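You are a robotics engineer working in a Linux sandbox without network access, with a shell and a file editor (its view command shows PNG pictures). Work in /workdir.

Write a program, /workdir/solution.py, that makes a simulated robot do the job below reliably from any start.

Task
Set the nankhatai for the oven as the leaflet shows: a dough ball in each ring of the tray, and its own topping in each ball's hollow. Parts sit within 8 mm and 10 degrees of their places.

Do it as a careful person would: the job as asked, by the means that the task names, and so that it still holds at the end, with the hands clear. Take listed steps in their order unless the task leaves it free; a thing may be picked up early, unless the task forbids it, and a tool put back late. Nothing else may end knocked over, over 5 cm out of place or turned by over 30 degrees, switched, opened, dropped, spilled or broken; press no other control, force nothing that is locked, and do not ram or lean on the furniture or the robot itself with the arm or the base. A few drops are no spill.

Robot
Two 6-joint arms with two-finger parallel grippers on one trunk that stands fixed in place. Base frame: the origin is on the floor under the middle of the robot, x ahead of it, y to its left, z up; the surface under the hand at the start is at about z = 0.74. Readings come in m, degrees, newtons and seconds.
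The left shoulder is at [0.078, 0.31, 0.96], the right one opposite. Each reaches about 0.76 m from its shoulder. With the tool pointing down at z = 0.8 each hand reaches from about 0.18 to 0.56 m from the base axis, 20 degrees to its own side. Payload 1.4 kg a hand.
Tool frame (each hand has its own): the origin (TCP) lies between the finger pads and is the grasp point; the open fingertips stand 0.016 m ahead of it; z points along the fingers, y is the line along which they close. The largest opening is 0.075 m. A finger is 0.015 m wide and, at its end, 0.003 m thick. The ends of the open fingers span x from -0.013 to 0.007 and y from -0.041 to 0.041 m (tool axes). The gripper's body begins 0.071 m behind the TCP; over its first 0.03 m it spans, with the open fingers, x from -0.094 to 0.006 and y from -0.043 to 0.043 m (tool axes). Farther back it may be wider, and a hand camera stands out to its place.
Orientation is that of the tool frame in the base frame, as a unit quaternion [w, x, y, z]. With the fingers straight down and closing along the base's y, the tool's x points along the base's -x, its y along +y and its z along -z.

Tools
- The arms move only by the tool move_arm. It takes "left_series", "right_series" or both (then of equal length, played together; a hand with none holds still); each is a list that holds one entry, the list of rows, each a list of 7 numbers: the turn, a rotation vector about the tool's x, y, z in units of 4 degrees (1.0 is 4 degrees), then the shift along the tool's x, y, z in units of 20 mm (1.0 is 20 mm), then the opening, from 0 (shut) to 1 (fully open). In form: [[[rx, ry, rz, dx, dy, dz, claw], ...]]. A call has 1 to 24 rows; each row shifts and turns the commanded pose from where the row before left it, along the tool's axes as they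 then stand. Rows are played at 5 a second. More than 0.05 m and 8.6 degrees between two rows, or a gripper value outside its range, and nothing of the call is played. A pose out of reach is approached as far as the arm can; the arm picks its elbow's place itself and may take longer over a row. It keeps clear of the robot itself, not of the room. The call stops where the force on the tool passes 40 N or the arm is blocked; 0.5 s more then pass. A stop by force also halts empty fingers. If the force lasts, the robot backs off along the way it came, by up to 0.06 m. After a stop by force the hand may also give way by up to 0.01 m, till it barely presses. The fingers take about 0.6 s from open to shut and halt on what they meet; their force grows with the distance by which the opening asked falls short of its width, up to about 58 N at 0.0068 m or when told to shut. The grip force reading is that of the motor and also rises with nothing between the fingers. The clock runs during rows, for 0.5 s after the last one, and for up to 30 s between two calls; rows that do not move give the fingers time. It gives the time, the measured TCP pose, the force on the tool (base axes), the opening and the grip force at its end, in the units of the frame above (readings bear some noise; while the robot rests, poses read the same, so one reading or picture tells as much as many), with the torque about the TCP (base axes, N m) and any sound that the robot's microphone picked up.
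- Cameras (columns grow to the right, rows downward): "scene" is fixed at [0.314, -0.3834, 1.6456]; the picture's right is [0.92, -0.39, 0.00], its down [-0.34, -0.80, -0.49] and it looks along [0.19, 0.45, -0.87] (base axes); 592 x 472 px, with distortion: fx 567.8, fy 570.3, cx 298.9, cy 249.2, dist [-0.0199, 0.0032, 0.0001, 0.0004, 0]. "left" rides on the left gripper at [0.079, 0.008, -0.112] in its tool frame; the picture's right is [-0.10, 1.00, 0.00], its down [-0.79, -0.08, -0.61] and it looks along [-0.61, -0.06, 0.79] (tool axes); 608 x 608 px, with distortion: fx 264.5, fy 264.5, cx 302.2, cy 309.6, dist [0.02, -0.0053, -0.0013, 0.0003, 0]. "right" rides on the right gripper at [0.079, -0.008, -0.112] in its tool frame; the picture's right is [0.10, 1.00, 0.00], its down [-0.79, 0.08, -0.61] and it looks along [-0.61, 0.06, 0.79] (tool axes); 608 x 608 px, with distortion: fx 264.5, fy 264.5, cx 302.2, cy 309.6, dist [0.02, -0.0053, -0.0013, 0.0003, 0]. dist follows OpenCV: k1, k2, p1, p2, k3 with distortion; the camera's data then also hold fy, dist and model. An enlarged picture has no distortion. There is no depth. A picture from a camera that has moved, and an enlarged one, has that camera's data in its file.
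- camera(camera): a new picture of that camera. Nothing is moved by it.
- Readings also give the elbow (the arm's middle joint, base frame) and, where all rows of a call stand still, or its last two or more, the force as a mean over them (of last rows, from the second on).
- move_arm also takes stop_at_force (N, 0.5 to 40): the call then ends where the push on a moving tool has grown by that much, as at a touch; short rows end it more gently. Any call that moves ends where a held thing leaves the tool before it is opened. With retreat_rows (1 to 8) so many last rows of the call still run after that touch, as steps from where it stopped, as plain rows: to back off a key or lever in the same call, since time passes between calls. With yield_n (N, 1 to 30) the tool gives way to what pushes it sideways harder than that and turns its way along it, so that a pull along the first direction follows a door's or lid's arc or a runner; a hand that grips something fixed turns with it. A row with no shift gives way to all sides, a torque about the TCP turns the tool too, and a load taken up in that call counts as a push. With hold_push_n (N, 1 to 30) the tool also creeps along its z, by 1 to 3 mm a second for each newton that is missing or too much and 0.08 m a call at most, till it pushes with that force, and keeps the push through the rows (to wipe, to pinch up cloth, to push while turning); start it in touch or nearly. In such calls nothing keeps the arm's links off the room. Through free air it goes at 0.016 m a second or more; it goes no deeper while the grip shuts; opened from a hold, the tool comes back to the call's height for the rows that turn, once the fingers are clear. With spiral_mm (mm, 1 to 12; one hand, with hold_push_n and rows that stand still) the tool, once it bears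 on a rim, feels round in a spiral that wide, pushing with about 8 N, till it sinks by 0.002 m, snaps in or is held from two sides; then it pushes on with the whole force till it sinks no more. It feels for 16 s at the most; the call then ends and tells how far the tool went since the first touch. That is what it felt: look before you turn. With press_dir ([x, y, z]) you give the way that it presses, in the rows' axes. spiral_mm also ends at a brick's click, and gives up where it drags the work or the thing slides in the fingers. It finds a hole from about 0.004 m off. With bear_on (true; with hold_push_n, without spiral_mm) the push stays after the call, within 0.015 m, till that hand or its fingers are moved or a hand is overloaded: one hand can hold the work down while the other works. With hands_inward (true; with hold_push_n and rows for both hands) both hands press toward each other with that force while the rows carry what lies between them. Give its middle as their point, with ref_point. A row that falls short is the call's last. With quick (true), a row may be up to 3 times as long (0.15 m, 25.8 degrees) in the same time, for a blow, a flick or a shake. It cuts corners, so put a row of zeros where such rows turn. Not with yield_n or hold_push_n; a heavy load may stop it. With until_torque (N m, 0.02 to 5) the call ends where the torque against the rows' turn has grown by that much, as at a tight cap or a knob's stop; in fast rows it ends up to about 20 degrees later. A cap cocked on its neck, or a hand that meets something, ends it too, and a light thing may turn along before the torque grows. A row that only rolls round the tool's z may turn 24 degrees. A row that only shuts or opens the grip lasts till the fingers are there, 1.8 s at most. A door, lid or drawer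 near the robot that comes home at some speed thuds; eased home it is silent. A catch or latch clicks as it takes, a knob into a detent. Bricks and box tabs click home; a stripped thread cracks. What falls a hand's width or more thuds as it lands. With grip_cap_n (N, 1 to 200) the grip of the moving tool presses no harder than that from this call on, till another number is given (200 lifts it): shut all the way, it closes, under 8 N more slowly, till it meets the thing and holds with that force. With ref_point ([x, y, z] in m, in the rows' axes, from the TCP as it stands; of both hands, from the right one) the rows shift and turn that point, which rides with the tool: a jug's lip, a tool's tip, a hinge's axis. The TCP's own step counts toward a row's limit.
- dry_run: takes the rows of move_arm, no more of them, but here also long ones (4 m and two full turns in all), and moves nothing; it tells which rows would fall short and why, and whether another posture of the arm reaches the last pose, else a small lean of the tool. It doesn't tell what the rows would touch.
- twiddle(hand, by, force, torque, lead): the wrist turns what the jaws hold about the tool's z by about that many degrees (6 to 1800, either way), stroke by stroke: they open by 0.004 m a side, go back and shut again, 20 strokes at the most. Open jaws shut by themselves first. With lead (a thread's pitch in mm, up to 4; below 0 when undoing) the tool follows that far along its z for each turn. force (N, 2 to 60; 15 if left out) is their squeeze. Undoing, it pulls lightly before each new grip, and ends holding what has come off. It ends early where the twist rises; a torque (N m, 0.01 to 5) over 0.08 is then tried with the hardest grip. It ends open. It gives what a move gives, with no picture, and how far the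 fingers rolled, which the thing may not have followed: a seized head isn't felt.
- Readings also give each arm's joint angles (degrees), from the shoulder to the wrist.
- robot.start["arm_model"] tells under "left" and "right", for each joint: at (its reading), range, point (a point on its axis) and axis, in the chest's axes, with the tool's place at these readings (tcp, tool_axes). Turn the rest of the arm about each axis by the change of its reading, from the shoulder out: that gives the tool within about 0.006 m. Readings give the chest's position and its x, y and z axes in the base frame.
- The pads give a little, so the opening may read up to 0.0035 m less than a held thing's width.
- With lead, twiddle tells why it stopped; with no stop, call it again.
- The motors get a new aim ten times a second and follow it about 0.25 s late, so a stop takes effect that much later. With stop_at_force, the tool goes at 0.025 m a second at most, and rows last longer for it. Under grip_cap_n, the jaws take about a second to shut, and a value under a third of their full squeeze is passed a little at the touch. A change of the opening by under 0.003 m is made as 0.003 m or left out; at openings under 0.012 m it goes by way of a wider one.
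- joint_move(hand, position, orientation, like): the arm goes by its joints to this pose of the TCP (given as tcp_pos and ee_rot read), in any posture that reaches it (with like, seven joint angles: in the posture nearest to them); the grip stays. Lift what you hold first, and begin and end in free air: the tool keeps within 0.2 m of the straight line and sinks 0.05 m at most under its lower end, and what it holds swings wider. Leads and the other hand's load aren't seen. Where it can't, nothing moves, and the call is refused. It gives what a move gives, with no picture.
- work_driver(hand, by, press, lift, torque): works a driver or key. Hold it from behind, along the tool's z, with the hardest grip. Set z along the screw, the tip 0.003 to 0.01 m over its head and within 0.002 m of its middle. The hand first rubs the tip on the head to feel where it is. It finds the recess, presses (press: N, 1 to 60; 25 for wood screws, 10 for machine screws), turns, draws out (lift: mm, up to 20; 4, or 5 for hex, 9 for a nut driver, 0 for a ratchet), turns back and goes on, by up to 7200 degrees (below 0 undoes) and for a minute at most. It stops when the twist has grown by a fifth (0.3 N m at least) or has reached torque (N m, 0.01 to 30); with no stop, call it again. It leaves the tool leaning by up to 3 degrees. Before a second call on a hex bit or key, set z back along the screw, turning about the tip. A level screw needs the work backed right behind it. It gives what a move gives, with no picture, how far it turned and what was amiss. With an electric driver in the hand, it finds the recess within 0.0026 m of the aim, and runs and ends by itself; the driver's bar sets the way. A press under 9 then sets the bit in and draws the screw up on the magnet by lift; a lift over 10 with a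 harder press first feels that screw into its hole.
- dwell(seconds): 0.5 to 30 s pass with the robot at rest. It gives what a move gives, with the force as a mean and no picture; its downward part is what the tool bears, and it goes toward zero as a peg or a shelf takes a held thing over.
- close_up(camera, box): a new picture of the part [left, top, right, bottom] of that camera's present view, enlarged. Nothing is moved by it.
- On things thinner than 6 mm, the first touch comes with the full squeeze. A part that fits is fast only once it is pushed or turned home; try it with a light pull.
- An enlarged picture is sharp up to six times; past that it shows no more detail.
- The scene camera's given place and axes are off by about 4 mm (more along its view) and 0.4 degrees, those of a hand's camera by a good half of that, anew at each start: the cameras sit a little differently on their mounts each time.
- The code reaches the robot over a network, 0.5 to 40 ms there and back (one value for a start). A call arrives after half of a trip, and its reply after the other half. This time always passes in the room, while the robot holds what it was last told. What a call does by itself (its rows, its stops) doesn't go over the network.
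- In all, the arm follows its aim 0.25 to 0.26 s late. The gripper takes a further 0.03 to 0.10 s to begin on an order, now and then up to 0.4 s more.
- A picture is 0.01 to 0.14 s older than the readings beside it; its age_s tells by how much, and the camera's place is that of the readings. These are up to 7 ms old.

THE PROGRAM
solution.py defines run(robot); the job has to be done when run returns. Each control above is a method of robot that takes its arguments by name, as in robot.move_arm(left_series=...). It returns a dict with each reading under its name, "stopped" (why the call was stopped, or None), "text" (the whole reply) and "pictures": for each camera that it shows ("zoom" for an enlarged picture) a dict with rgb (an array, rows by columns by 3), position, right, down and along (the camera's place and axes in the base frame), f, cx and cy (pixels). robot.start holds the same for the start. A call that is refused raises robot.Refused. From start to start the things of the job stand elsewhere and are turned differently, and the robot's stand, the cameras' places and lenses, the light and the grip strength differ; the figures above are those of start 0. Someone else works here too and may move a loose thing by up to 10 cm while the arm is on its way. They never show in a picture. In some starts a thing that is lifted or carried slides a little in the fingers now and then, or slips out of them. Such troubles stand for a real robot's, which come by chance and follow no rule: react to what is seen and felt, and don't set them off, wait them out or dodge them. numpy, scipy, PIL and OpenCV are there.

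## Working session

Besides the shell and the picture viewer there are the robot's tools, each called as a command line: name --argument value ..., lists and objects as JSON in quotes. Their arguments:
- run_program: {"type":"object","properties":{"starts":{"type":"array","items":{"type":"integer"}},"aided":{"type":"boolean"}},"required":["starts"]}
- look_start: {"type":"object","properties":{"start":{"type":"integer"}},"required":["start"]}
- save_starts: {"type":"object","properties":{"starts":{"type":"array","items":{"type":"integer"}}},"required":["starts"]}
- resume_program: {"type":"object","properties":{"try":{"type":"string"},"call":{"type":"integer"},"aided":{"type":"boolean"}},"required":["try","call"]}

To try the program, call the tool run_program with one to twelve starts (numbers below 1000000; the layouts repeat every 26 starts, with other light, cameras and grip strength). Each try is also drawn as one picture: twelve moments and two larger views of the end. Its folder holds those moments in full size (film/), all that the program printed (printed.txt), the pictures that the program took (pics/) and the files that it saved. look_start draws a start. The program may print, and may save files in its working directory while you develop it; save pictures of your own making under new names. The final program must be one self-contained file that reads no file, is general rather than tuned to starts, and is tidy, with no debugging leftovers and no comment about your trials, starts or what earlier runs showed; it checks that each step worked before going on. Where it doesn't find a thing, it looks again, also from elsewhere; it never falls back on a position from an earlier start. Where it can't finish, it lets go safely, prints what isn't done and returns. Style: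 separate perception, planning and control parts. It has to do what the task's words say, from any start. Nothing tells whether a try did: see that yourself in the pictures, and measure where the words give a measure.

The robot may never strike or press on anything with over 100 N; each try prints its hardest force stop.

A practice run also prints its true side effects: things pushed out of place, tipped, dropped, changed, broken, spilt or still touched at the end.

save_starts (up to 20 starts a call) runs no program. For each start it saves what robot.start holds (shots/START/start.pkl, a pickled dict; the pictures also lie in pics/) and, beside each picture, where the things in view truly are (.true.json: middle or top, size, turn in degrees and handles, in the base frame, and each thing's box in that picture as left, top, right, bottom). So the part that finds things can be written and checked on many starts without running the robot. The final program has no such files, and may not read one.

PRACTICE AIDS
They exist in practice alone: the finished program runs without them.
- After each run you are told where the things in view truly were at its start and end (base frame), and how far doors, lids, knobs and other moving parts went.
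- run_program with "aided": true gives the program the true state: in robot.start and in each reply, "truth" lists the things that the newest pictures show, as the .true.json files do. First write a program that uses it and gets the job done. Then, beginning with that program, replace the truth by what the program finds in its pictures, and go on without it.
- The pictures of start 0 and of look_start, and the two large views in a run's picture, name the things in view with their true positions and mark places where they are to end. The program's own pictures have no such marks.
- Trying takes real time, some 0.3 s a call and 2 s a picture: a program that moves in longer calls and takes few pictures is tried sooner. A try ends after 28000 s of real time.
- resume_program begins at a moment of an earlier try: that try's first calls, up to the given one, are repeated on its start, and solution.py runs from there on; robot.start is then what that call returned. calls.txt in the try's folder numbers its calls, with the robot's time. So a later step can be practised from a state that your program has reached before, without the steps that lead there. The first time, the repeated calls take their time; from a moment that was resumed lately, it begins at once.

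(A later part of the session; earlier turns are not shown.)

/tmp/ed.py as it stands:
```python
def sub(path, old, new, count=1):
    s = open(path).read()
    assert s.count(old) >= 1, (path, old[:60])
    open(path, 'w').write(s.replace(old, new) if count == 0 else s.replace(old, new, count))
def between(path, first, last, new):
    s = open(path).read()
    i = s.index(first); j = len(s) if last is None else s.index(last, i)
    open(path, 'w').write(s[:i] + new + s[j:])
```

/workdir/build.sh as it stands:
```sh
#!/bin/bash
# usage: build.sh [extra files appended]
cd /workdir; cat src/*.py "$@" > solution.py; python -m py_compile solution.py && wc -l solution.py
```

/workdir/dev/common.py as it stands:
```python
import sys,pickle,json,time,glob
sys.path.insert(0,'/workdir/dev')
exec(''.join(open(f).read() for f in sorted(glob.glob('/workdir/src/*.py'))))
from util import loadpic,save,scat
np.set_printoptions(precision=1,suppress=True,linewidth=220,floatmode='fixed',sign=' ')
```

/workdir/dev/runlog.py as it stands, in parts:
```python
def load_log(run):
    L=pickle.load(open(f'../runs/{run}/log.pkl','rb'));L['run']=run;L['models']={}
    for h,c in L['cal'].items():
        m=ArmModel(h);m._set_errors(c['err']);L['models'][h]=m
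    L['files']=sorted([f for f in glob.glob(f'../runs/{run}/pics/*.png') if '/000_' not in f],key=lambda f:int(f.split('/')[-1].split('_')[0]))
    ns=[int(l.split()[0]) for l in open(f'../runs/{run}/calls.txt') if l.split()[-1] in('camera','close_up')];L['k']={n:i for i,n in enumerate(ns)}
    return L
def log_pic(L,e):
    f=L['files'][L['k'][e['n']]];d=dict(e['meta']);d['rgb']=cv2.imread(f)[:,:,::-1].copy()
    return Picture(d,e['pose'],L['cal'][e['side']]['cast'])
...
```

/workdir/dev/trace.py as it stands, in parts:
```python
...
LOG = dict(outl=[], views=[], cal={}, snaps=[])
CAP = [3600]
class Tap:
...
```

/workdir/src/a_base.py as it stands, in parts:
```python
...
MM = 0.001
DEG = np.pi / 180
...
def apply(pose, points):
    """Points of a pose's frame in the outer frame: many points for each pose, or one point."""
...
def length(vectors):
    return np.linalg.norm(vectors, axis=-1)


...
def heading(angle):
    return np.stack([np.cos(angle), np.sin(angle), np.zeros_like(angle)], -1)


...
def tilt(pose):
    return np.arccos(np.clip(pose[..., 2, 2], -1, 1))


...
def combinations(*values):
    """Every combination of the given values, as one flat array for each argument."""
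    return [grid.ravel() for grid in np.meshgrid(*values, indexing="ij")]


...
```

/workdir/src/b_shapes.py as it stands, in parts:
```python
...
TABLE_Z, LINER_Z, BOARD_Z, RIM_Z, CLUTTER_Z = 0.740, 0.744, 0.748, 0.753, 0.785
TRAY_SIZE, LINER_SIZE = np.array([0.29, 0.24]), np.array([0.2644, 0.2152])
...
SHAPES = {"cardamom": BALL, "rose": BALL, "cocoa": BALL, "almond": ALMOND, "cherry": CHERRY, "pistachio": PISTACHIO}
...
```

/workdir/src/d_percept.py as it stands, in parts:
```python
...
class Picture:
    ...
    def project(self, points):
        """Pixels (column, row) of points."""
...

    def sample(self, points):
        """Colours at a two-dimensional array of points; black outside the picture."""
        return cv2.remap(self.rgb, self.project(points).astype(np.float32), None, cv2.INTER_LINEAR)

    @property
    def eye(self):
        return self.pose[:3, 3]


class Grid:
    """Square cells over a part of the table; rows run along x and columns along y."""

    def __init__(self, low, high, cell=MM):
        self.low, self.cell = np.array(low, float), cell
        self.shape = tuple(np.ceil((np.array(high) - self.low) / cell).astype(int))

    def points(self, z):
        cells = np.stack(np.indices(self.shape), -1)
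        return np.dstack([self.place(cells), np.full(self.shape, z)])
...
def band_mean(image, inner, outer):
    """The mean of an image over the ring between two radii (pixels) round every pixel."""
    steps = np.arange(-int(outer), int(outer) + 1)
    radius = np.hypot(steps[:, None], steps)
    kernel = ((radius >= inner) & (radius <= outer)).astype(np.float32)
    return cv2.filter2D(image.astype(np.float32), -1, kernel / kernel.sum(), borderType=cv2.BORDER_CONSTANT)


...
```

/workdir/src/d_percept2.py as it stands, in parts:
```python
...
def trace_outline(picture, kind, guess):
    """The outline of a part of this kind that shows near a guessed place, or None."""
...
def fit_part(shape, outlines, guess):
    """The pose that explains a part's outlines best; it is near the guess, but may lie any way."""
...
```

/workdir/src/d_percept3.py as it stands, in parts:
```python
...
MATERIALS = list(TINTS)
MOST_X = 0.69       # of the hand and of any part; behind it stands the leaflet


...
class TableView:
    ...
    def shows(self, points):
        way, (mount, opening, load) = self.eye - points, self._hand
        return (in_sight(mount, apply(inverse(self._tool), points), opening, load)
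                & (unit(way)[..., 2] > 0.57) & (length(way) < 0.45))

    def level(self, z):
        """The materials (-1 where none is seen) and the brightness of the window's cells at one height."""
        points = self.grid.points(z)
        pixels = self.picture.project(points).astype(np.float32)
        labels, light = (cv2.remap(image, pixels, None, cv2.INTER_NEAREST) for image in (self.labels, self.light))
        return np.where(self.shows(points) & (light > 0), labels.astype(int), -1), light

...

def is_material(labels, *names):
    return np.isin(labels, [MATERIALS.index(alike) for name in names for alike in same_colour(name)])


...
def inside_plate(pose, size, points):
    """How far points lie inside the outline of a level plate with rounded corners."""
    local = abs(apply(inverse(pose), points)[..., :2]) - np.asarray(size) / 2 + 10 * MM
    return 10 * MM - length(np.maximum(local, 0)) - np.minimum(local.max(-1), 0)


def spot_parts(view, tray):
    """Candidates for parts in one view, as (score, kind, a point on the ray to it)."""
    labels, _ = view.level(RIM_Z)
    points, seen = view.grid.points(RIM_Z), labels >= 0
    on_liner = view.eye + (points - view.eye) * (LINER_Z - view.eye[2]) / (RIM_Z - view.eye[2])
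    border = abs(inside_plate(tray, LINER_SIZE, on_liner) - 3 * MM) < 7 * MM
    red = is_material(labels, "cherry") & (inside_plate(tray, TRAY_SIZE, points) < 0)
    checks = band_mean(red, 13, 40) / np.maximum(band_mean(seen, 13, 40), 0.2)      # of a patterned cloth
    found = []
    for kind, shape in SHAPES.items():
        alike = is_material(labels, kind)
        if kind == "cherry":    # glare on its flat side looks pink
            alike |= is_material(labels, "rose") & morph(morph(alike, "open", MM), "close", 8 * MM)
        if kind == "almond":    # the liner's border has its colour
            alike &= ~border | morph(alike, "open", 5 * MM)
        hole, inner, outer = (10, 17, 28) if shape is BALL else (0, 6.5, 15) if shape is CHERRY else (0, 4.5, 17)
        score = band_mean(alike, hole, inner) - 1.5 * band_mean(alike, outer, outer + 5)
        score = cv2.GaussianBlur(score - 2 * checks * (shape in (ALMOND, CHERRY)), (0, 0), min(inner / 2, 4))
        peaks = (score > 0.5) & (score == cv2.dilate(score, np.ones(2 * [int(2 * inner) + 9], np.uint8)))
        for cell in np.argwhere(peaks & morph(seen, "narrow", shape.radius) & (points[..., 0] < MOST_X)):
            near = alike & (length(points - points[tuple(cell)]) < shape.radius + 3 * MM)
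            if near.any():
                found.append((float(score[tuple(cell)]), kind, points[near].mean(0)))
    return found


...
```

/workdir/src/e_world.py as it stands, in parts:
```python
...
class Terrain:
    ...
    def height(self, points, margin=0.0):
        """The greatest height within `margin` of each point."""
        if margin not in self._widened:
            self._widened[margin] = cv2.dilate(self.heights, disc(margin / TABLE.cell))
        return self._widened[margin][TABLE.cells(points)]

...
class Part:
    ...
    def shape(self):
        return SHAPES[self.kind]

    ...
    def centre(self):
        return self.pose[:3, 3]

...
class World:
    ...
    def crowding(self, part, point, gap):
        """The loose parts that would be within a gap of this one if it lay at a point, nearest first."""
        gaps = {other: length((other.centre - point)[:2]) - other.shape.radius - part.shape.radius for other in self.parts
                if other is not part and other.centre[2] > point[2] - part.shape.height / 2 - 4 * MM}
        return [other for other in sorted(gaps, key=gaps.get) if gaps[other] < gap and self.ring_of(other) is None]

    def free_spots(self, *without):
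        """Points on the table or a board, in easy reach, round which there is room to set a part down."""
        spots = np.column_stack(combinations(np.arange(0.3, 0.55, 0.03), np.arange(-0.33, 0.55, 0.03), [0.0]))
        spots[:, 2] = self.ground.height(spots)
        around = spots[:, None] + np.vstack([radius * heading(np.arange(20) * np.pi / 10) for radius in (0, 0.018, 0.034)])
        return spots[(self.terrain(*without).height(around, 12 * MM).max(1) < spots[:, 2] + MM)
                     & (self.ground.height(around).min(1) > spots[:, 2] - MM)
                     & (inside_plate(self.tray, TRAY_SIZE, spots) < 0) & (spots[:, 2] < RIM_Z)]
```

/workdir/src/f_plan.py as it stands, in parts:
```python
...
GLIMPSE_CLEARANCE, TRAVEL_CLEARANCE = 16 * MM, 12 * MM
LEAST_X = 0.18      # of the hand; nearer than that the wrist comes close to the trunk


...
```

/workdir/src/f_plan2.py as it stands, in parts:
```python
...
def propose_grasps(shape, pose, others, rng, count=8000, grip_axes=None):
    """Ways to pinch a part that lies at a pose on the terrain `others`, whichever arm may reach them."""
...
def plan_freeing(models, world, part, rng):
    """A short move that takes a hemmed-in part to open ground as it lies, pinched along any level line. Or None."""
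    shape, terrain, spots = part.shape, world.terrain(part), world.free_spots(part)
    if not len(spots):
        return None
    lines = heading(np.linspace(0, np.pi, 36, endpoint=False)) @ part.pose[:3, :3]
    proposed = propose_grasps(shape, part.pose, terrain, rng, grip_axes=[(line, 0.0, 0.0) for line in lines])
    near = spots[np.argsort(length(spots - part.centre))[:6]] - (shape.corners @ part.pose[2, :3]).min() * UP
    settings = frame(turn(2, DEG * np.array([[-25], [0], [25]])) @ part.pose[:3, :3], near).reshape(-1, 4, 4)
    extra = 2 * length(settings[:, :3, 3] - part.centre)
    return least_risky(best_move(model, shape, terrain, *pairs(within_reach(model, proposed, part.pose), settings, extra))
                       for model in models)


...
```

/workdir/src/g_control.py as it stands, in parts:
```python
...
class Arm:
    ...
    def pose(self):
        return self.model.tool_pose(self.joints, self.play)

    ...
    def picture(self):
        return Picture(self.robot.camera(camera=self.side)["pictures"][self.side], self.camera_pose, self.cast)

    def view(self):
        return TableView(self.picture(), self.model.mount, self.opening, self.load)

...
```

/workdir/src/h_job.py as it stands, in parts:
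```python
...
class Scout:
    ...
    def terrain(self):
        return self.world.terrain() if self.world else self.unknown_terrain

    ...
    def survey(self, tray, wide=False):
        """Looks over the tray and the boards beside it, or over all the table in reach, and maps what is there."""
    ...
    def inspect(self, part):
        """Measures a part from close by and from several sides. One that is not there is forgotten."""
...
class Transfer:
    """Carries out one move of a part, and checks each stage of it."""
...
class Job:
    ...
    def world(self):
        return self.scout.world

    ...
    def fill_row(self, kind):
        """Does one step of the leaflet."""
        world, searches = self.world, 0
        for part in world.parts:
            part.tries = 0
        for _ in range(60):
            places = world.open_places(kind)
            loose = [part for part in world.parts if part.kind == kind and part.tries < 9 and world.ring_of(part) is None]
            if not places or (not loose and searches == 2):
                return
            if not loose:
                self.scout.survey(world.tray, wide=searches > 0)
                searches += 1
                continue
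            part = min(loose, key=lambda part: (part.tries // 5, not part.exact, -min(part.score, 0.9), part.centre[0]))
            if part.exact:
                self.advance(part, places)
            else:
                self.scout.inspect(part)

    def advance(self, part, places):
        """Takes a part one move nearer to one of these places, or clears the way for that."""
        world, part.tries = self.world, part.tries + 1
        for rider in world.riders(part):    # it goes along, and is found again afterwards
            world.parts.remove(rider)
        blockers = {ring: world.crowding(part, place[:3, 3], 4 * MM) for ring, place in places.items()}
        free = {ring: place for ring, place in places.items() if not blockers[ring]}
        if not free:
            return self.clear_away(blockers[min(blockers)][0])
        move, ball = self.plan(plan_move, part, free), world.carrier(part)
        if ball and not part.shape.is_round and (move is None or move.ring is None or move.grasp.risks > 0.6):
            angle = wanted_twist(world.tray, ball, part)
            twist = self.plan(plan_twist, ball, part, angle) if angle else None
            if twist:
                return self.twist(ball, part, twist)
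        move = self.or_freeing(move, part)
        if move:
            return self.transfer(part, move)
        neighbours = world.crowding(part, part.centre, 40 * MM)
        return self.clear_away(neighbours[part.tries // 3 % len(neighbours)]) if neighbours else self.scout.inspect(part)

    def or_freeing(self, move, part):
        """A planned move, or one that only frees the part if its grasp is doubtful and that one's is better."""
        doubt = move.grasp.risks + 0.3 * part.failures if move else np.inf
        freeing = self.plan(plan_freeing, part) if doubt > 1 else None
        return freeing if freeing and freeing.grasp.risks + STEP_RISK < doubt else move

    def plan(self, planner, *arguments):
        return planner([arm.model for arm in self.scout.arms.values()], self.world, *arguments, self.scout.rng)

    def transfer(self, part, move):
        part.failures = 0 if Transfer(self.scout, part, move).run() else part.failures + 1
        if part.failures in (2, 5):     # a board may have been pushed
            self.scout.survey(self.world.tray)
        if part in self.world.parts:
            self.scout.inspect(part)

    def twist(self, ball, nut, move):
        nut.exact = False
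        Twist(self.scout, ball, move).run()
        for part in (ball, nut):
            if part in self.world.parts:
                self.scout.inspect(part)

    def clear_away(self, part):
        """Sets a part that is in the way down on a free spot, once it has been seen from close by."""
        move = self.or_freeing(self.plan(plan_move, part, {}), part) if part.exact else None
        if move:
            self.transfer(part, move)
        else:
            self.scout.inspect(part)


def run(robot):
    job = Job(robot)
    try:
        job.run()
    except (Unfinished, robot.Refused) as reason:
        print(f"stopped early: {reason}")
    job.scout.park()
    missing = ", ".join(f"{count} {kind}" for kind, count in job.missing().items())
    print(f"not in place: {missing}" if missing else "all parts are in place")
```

View /workdir/viz/a.png

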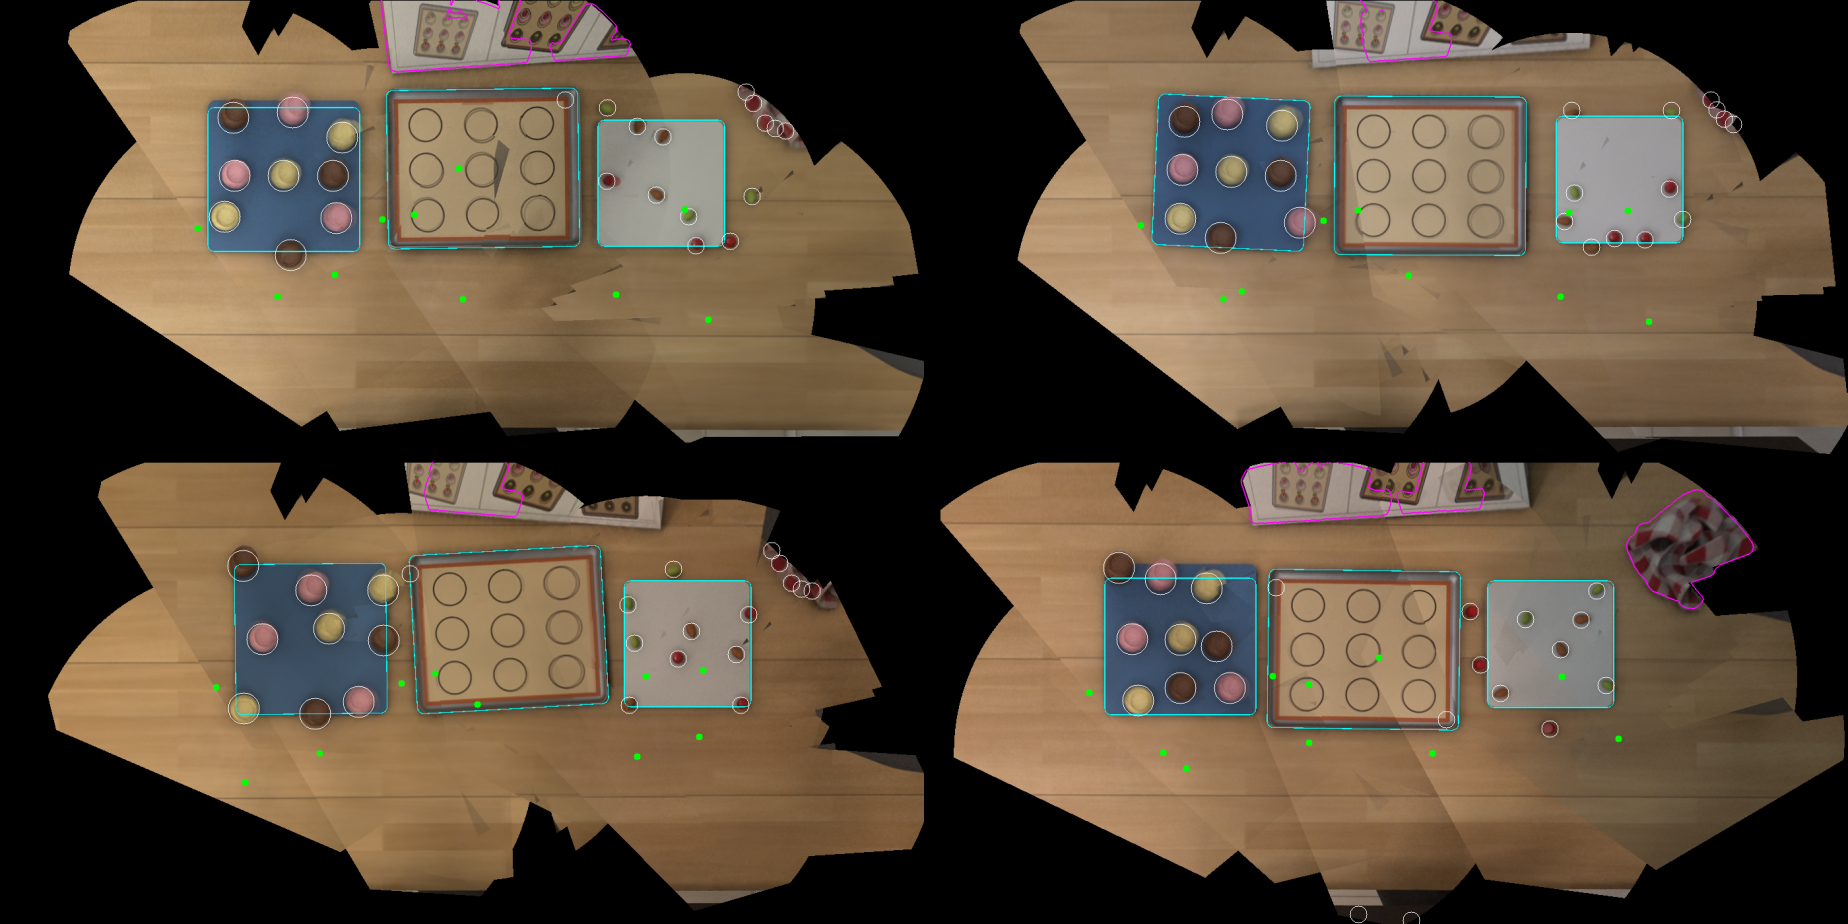

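```bash
cd /workdir/src; cat > /tmp/e4.py <<'E'
exec(open('/tmp/ed.py').read())
between('d_percept3.py', '    def level(self, z):', 'def is_material', '''    def sample(self, points):
        """The materials and the brightness toward a two-dimensional array of points; dark outside the picture."""
        pixels = self.picture.project(points).astype(np.float32)
        return [cv2.remap(image, pixels, None, cv2.INTER_NEAREST) for image in (self.labels, self.light)]

    def level(self, z):
        """The materials (-1 where none is seen well) and the brightness of the window's cells at one height."""
        points = self.grid.points(z)
        labels, light = self.sample(points)
        return np.where(self.shows(points) & (light > 0), labels.astype(int), -1), light

    def lacks(self, kind, pose):
        """Whether the place of a part is in plain view and does not have its colour."""
        points = apply(pose, SHAPES[kind].dots * 0.8)
        return self.shows(points).all() and is_material(self.sample(points[None])[0], kind).mean() < 0.15


''')
between('d_percept3.py', '''    red = is_material(labels, "cherry")''', '''    found = []''', '''    checks = cloth_likeness(view, tray)
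''')
sub('d_percept3.py', '''def spot_parts(view, tray):''', '''def cloth_likeness(view, tray):
    """For the cells of a view, how much red there is at some distance round them, as on a checked cloth."""
    points = view.grid.points(RIM_Z)
    labels, light = view.sample(points)
    red = is_material(labels, "cherry") & (inside_plate(tray, TRAY_SIZE, points) < 0)
    return band_mean(red, 17, 45) / np.maximum(band_mean(light > 0, 17, 45), 0.2)


def spot_parts(view, tray):''')
sub('d_percept3.py', "score - 2 * checks", "score - 2.5 * checks")
sub('d_percept3.py', "(points[..., 0] < MOST_X)", "(points[..., 0] > LEAST_X) & (points[..., 0] < MOST_X)")
sub('d_percept3.py', '''MOST_X = 0.69       # of the hand and of any part; behind it stands the leaflet
''', '''LEAST_X, MOST_X = 0.18, 0.69    # of the hand and of any part: between the robot's trunk and the leaflet
''')
sub('f_plan.py', '''LEAST_X = 0.18      # of the hand; nearer than that the wrist comes close to the trunk
''', '')
between('e_world.py', '    def free_spots', None, '''    def is_open(self, points, *without):
        """For places on the table or a board: whether the ground is level and bare all round them."""
        floor = self.ground.height(points)
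        around = points[:, None] + np.vstack([radius * heading(np.arange(20) * np.pi / 10) for radius in (0, 0.018, 0.034)])
        return ((self.terrain(*without).height(around, 12 * MM).max(1) < floor + MM)
                & (self.ground.height(around).min(1) > floor - MM)
                & (inside_plate(self.tray, TRAY_SIZE, points) < 0) & (floor < RIM_Z))

    def free_spots(self, *without):
        """Points in easy reach round which there is room to set a part down."""
        spots = np.column_stack(combinations(np.arange(0.3, 0.55, 0.03), np.arange(-0.33, 0.55, 0.03), [0.0]))
        spots[:, 2] = self.ground.height(spots)
        return spots[self.is_open(spots, *without)]

''')
sub('f_plan2.py', '''    if not len(spots):
        return None
    lines = heading(np.linspace(0, np.pi, 36, endpoint=False)) @ part.pose[:3, :3]
    proposed = propose_grasps(shape, part.pose, terrain, rng, grip_axes=[(line, 0.0, 0.0) for line in lines])
''', '''    if not len(spots) or world.is_open(part.centre[None], part)[0]:
        return None
    lines = heading(np.linspace(0, np.pi, 36, endpoint=False)) @ part.pose[:3, :3]
    axes = [(line, 0.0, max(risk * (axis @ line) ** 8 for axis, _, risk in shape.grip_axes)) for line in lines]
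    proposed = propose_grasps(shape, part.pose, terrain, rng, grip_axes=axes)
''')
between('h_job.py', '''        move = self.or_freeing(move, part)
''', '''    def or_freeing''', '''        move, neighbours = self.or_freeing(move, part), world.crowding(part, part.centre, 40 * MM)
        if move is None and neighbours and part.tries % 3 != 1:
            return self.clear_away(neighbours[part.tries // 3 % len(neighbours)])
        return self.transfer(part, move)

''')
between('h_job.py', '''    def transfer(self''', '''    def twist(self''', '''    def transfer(self, part, move):
        """Makes a move, if there is one, and looks where the part then is."""
        part.failures = 0 if move and Transfer(self.scout, part, move).run() else part.failures + 1
        if part.failures in (2, 5):     # a board may have been pushed
            self.scout.survey(self.world.tray)
        if part in self.world.parts:
            self.scout.inspect(part)

''')
between('h_job.py', '''        move = self.or_freeing(self.plan(plan_move, part, {}), part) if''', '''

def run(robot)''', '''        if part.exact:
            self.transfer(part, self.or_freeing(self.plan(plan_move, part, {}), part))
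        else:
            self.scout.inspect(part)
''')
E
python /tmp/e4.py; cd ../dev;  python t_surv.py 023_start3 023_start1 023_start18 023_start11 2>&1 | grep -v "^\[array"; python t_snap.py 023_start6:700-760
```

```text
023_start3 [array([ 191.0,  192.0]), array([ 218.0,  230.0])] 24 ['pist[ 0.5 -0.2]0.90', 'cher[ 0.5 -0.1]0.85', 'cher[ 0.4 -0.3]0.80', 'cher[ 0.4 -0.2]0.78', 'almo[ 0.6 -0.0]0.76', 'cher[ 0.6 -0.3]0.64', 'cher[ 0.6 -0.3]0.57', 'almo[ 0.6 -0.3]0.55', 'almo[ 0.7 -0.3]0.54', 'almo[ 0.6 -0.3]0.54']
023_start1 [array([ 192.0,  192.0]), array([ 230.0,  228.0])] 21 ['almo[ 0.4 -0.2]0.88', 'cher[ 0.5 -0.3]0.80', 'cher[ 0.4 -0.2]0.77', 'cher[ 0.4 -0.2]0.77', 'almo[ 0.6 -0.4]0.64', 'almo[ 0.6 -0.4]0.60', 'cher[ 0.6 -0.4]0.50']
023_start18 [array([ 191.0,  192.0]), array([ 227.0,  229.0])] 25 ['cher[ 0.6 -0.3]0.84', 'cher[ 0.4 -0.3]0.82', 'cher[ 0.5 -0.2]0.79', 'cher[ 0.6 -0.3]0.63', 'cher[ 0.6 -0.4]0.58', 'cher[ 0.6 -0.4]0.53', 'almo[ 0.7 -0.3]0.53', 'almo[ 0.6 -0.4]0.53', 'almo[ 0.6 -0.3]0.51']
023_start11 [array([ 191.0,  192.0]), array([ 229.0,  207.0])] 20 ['cher[ 0.6  0.0]0.87', 'pist[ 0.6 -0.2]0.87', 'cher[ 0.4 -0.1]0.86', 'cher[ 0.5  0.0]0.85', 'almo[ 0.4  0.1]0.76', 'almo[ 0.6  0.3]0.75']
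023_start6 729 pistachio [ 505.9 -243.8  748.7] t96 yaw156 edge -21.1
  move ('right', 'w20.2 gap4.5', 'y-114 p-34 r3', 'r0.79', np.int64(7), '[ 471.4  128.3  763.0] t8 yaw-90', 'risk 1.67') 1.3s
023_start6 740 pistachio [ 504.3 -239.4  745.7] t98 yaw156 edge -16.6
  move ('right', 'w20.2 gap3.0', 'y-114 p-39 r4', 'r1.00', np.int64(7), '[ 471.4  128.3  763.0] t4 yaw-90', 'risk 1.87') 1.2s
  free ('right', 'w18.0 gap9.0', 'y-80 p-1 r0', 'r0.43', None, '[ 510.0 -270.0  745.5] t98 yaw131', 'risk 0.51') 0.7s
023_start6 752 pistachio [ 503.9 -231.3  745.9] t88 yaw154 edge -8.4
  move ('right', 'w11.1 gap6.0', 'y-25 p42 r24', 'r1.25', None, '[ 510.0 -180.0  757.7] t78 yaw156', 'risk 4.83') 1.2s
  free ('right', 'w18.4 gap9.0', 'y-85 p-6 r0', 'r0.57', None, '[ 510.0 -270.0  745.8] t88 yaw129', 'risk 0.67') 0.7s
023_start6 757 pistachio [ 503.8 -231.5  745.8] t126 yaw155 edge -8.6
  move ('right', 'w11.1 gap9.0', 'y-24 p49 r14', 'r1.77', None, '[ 330.0 -300.0  750.0] t83 yaw-159', 'risk 5.70') 1.3s
  free ('right', 'w18.3 gap9.0', 'y-85 p14 r0', 'r0.63', None, '[ 510.0 -270.0  745.5] t126 yaw-180', 'risk 0.74') 0.7s
```

```bash
cd /workdir/dev; cat > t_refit.py <<'E'
exec(open('common.py').read());exec(open('runlog.py').read())
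# re-run the multi-view fits that failed
for run in sys.argv[1:]:
    L=load_log(run);O=L['outl']
    for i,e in enumerate(O):
        for f in e.get('fits',[]):
            if f['count']>1 and not f['matches']:
                es=[x for x in O[:i+1] if x['ok'] and x['kind']==e['kind']][-f['count']:]
                os=[trace_outline(log_pic(L,x),x['kind'],x['guess']) for x in es]
                r=fit_part(SHAPES[e['kind']],os,f['guess']);m=[t for t in e['truth'] if e['kind'] in t['name']]
                p=(L['off']@r.pose)[:3,3];t=min(m,key=lambda t:length(p-t['centre'])) if m else None
                print(run,e['n'],e['kind'],f['count'],r.matches,'lead %.0f'%r.lead,'t%.0f'%(tilt(r.pose)/DEG),r.pose[:3,3]*1000,t and ((p-t['centre'])*1000,t['tilt']))
E
python t_refit.py 023_start1 023_start6 023_start11 | cut -c1-170 | head -40
```

```text
023_start1 346 cocoa 2 False lead 9 t162 [463.4  -2.0 748.1] (array([ 1.7, -0.9, -3.9]), 0)
023_start1 504 almond 2 True lead 5 t8 [ 322.7 -235.5  744.7] (array([ 2.3, -2.1,  0.7]), 180)
023_start1 506 almond 3 True lead 2 t178 [ 322.5 -235.3  744.8] (array([ 2.0, -1.8,  0.8]), 180)
023_start1 509 almond 3 True lead 35 t179 [ 323.1 -234.0  744.1] (array([ 2.6, -0.6,  0.1]), 180)
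023_start1 511 almond 3 True lead 36 t180 [ 323.3 -234.5  744.9] (array([ 2.8, -1.1,  0.9]), 180)
023_start1 1030 cherry 2 False lead 0 t151 [ 591.3 -369.1  743.3] (array([ 78.6, -88.3, -11.7]), 0)
023_start1 1032 cherry 3 False lead 1 t152 [ 588.3 -365.1  763.2] (array([ 75.5, -84.3,   8.2]), 0)
023_start6 496 almond 2 False lead 5 t47 [ 442.8  122.1  740.4] (array([-163.8,   -4.6,  -21.6]), 0)
023_start6 498 almond 3 False lead 5 t22 [ 443.0  132.4  753.3] (array([-163.5,    5.8,   -8.7]), 0)
023_start6 500 almond 3 False lead 1 t31 [ 444.8  121.9  744.5] (array([-161.8,   -4.8,  -17.5]), 0)
023_start6 502 almond 3 False lead 5 t78 [ 446.2  137.5  755.1] (array([-160.3,   10.9,   -6.9]), 0)
023_start6 507 almond 2 False lead 0 t16 [ 438.0  114.9  748.8] (array([-168.6,  -11.8,  -13.2]), 0)
023_start6 509 almond 3 False lead 1 t12 [ 444.6  115.0  755.7] (array([-162.0,  -11.7,   -6.3]), 0)
023_start6 511 almond 3 False lead 5 t154 [ 440.0  117.9  749.8] (array([-166.6,   -8.8,  -12.2]), 0)
023_start6 519 almond 2 False lead 4 t77 [ 727.0  227.9  767.4] (array([ 116.6,   13.8,    5.4]), 0)
023_start6 521 almond 3 False lead 1 t74 [ 724.1  225.6  769.3] (array([ 113.6,   11.6,    7.3]), 0)
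023_start6 1030 cocoa 2 True lead 67 t0 [ 343.0 -261.9  748.5] (array([-132.0, -390.4,   -3.5]), 0)
023_start6 1032 cocoa 3 True lead 77 t0 [ 343.6 -262.4  747.7] (array([-131.4, -390.9,   -4.3]), 0)
023_start6 1034 cocoa 3 True lead 93 t0 [ 344.0 -262.3  747.8] (array([-131.0, -390.8,   -4.2]), 0)
023_start6 1037 cocoa 3 True lead 106 t0 [ 343.0 -261.8  748.3] (array([-132.1, -390.4,   -3.7]), 0)
023_start6 1259 pistachio 3 False lead 9 t121 [ 411.3 -306.8  744.7] (array([ -60.8, -433.4,  -17.3]), 0)
023_start11 1081 pistachio 2 True lead 27 t98 [ 442.8  277.4  762.7] (array([-162.1,  447.6,    9.7]), 0)
023_start11 1083 pistachio 3 True lead 44 t98 [ 443.0  276.9  763.0] (array([-161.8,  447.1,   10.0]), 0)
023_start11 1211 cocoa 2 False lead 3 t159 [ 476.6  176.6  748.7] (array([  1.4,   1.7, -11.3]), 33)
023_start11 1213 cocoa 3 False lead 5 t155 [ 474.8  176.4  759.0] (array([-0.3,  1.5, -1.0]), 33)
023_start11 1215 cocoa 3 False lead 26 t84 [ 471.0  177.8  750.8] (array([-4.2,  2.9, -9.2]), 33)
023_start11 1274 almond 2 False lead 40 t32 [ 471.5  202.7  754.5] (array([-112.6,   20.8,   -7.5]), 0)
023_start11 1276 almond 3 False lead 4 t102 [ 470.9  212.0  751.6] (array([-113.2,   30.1,  -10.4]), 0)
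023_start11 1278 almond 3 False lead 5 t148 [ 456.9  215.7  765.8] (array([-127.1,   33.8,    3.8]), 0)
023_start11 1280 almond 3 False lead 3 t31 [ 458.5  215.0  767.4] (array([-125.5,   33.2,    5.4]), 0)
```

```bash
cd /workdir; sed -i 's/if doubt > 1 else None/if doubt > 0.9 else None/' src/h_job.py; sed -i 's/^CAP = \[3600\]/CAP = [4200]/' dev/trace.py; ./build.sh dev/trace.py; cp -r src src_bak_026
```

```text
2266 solution.py
```

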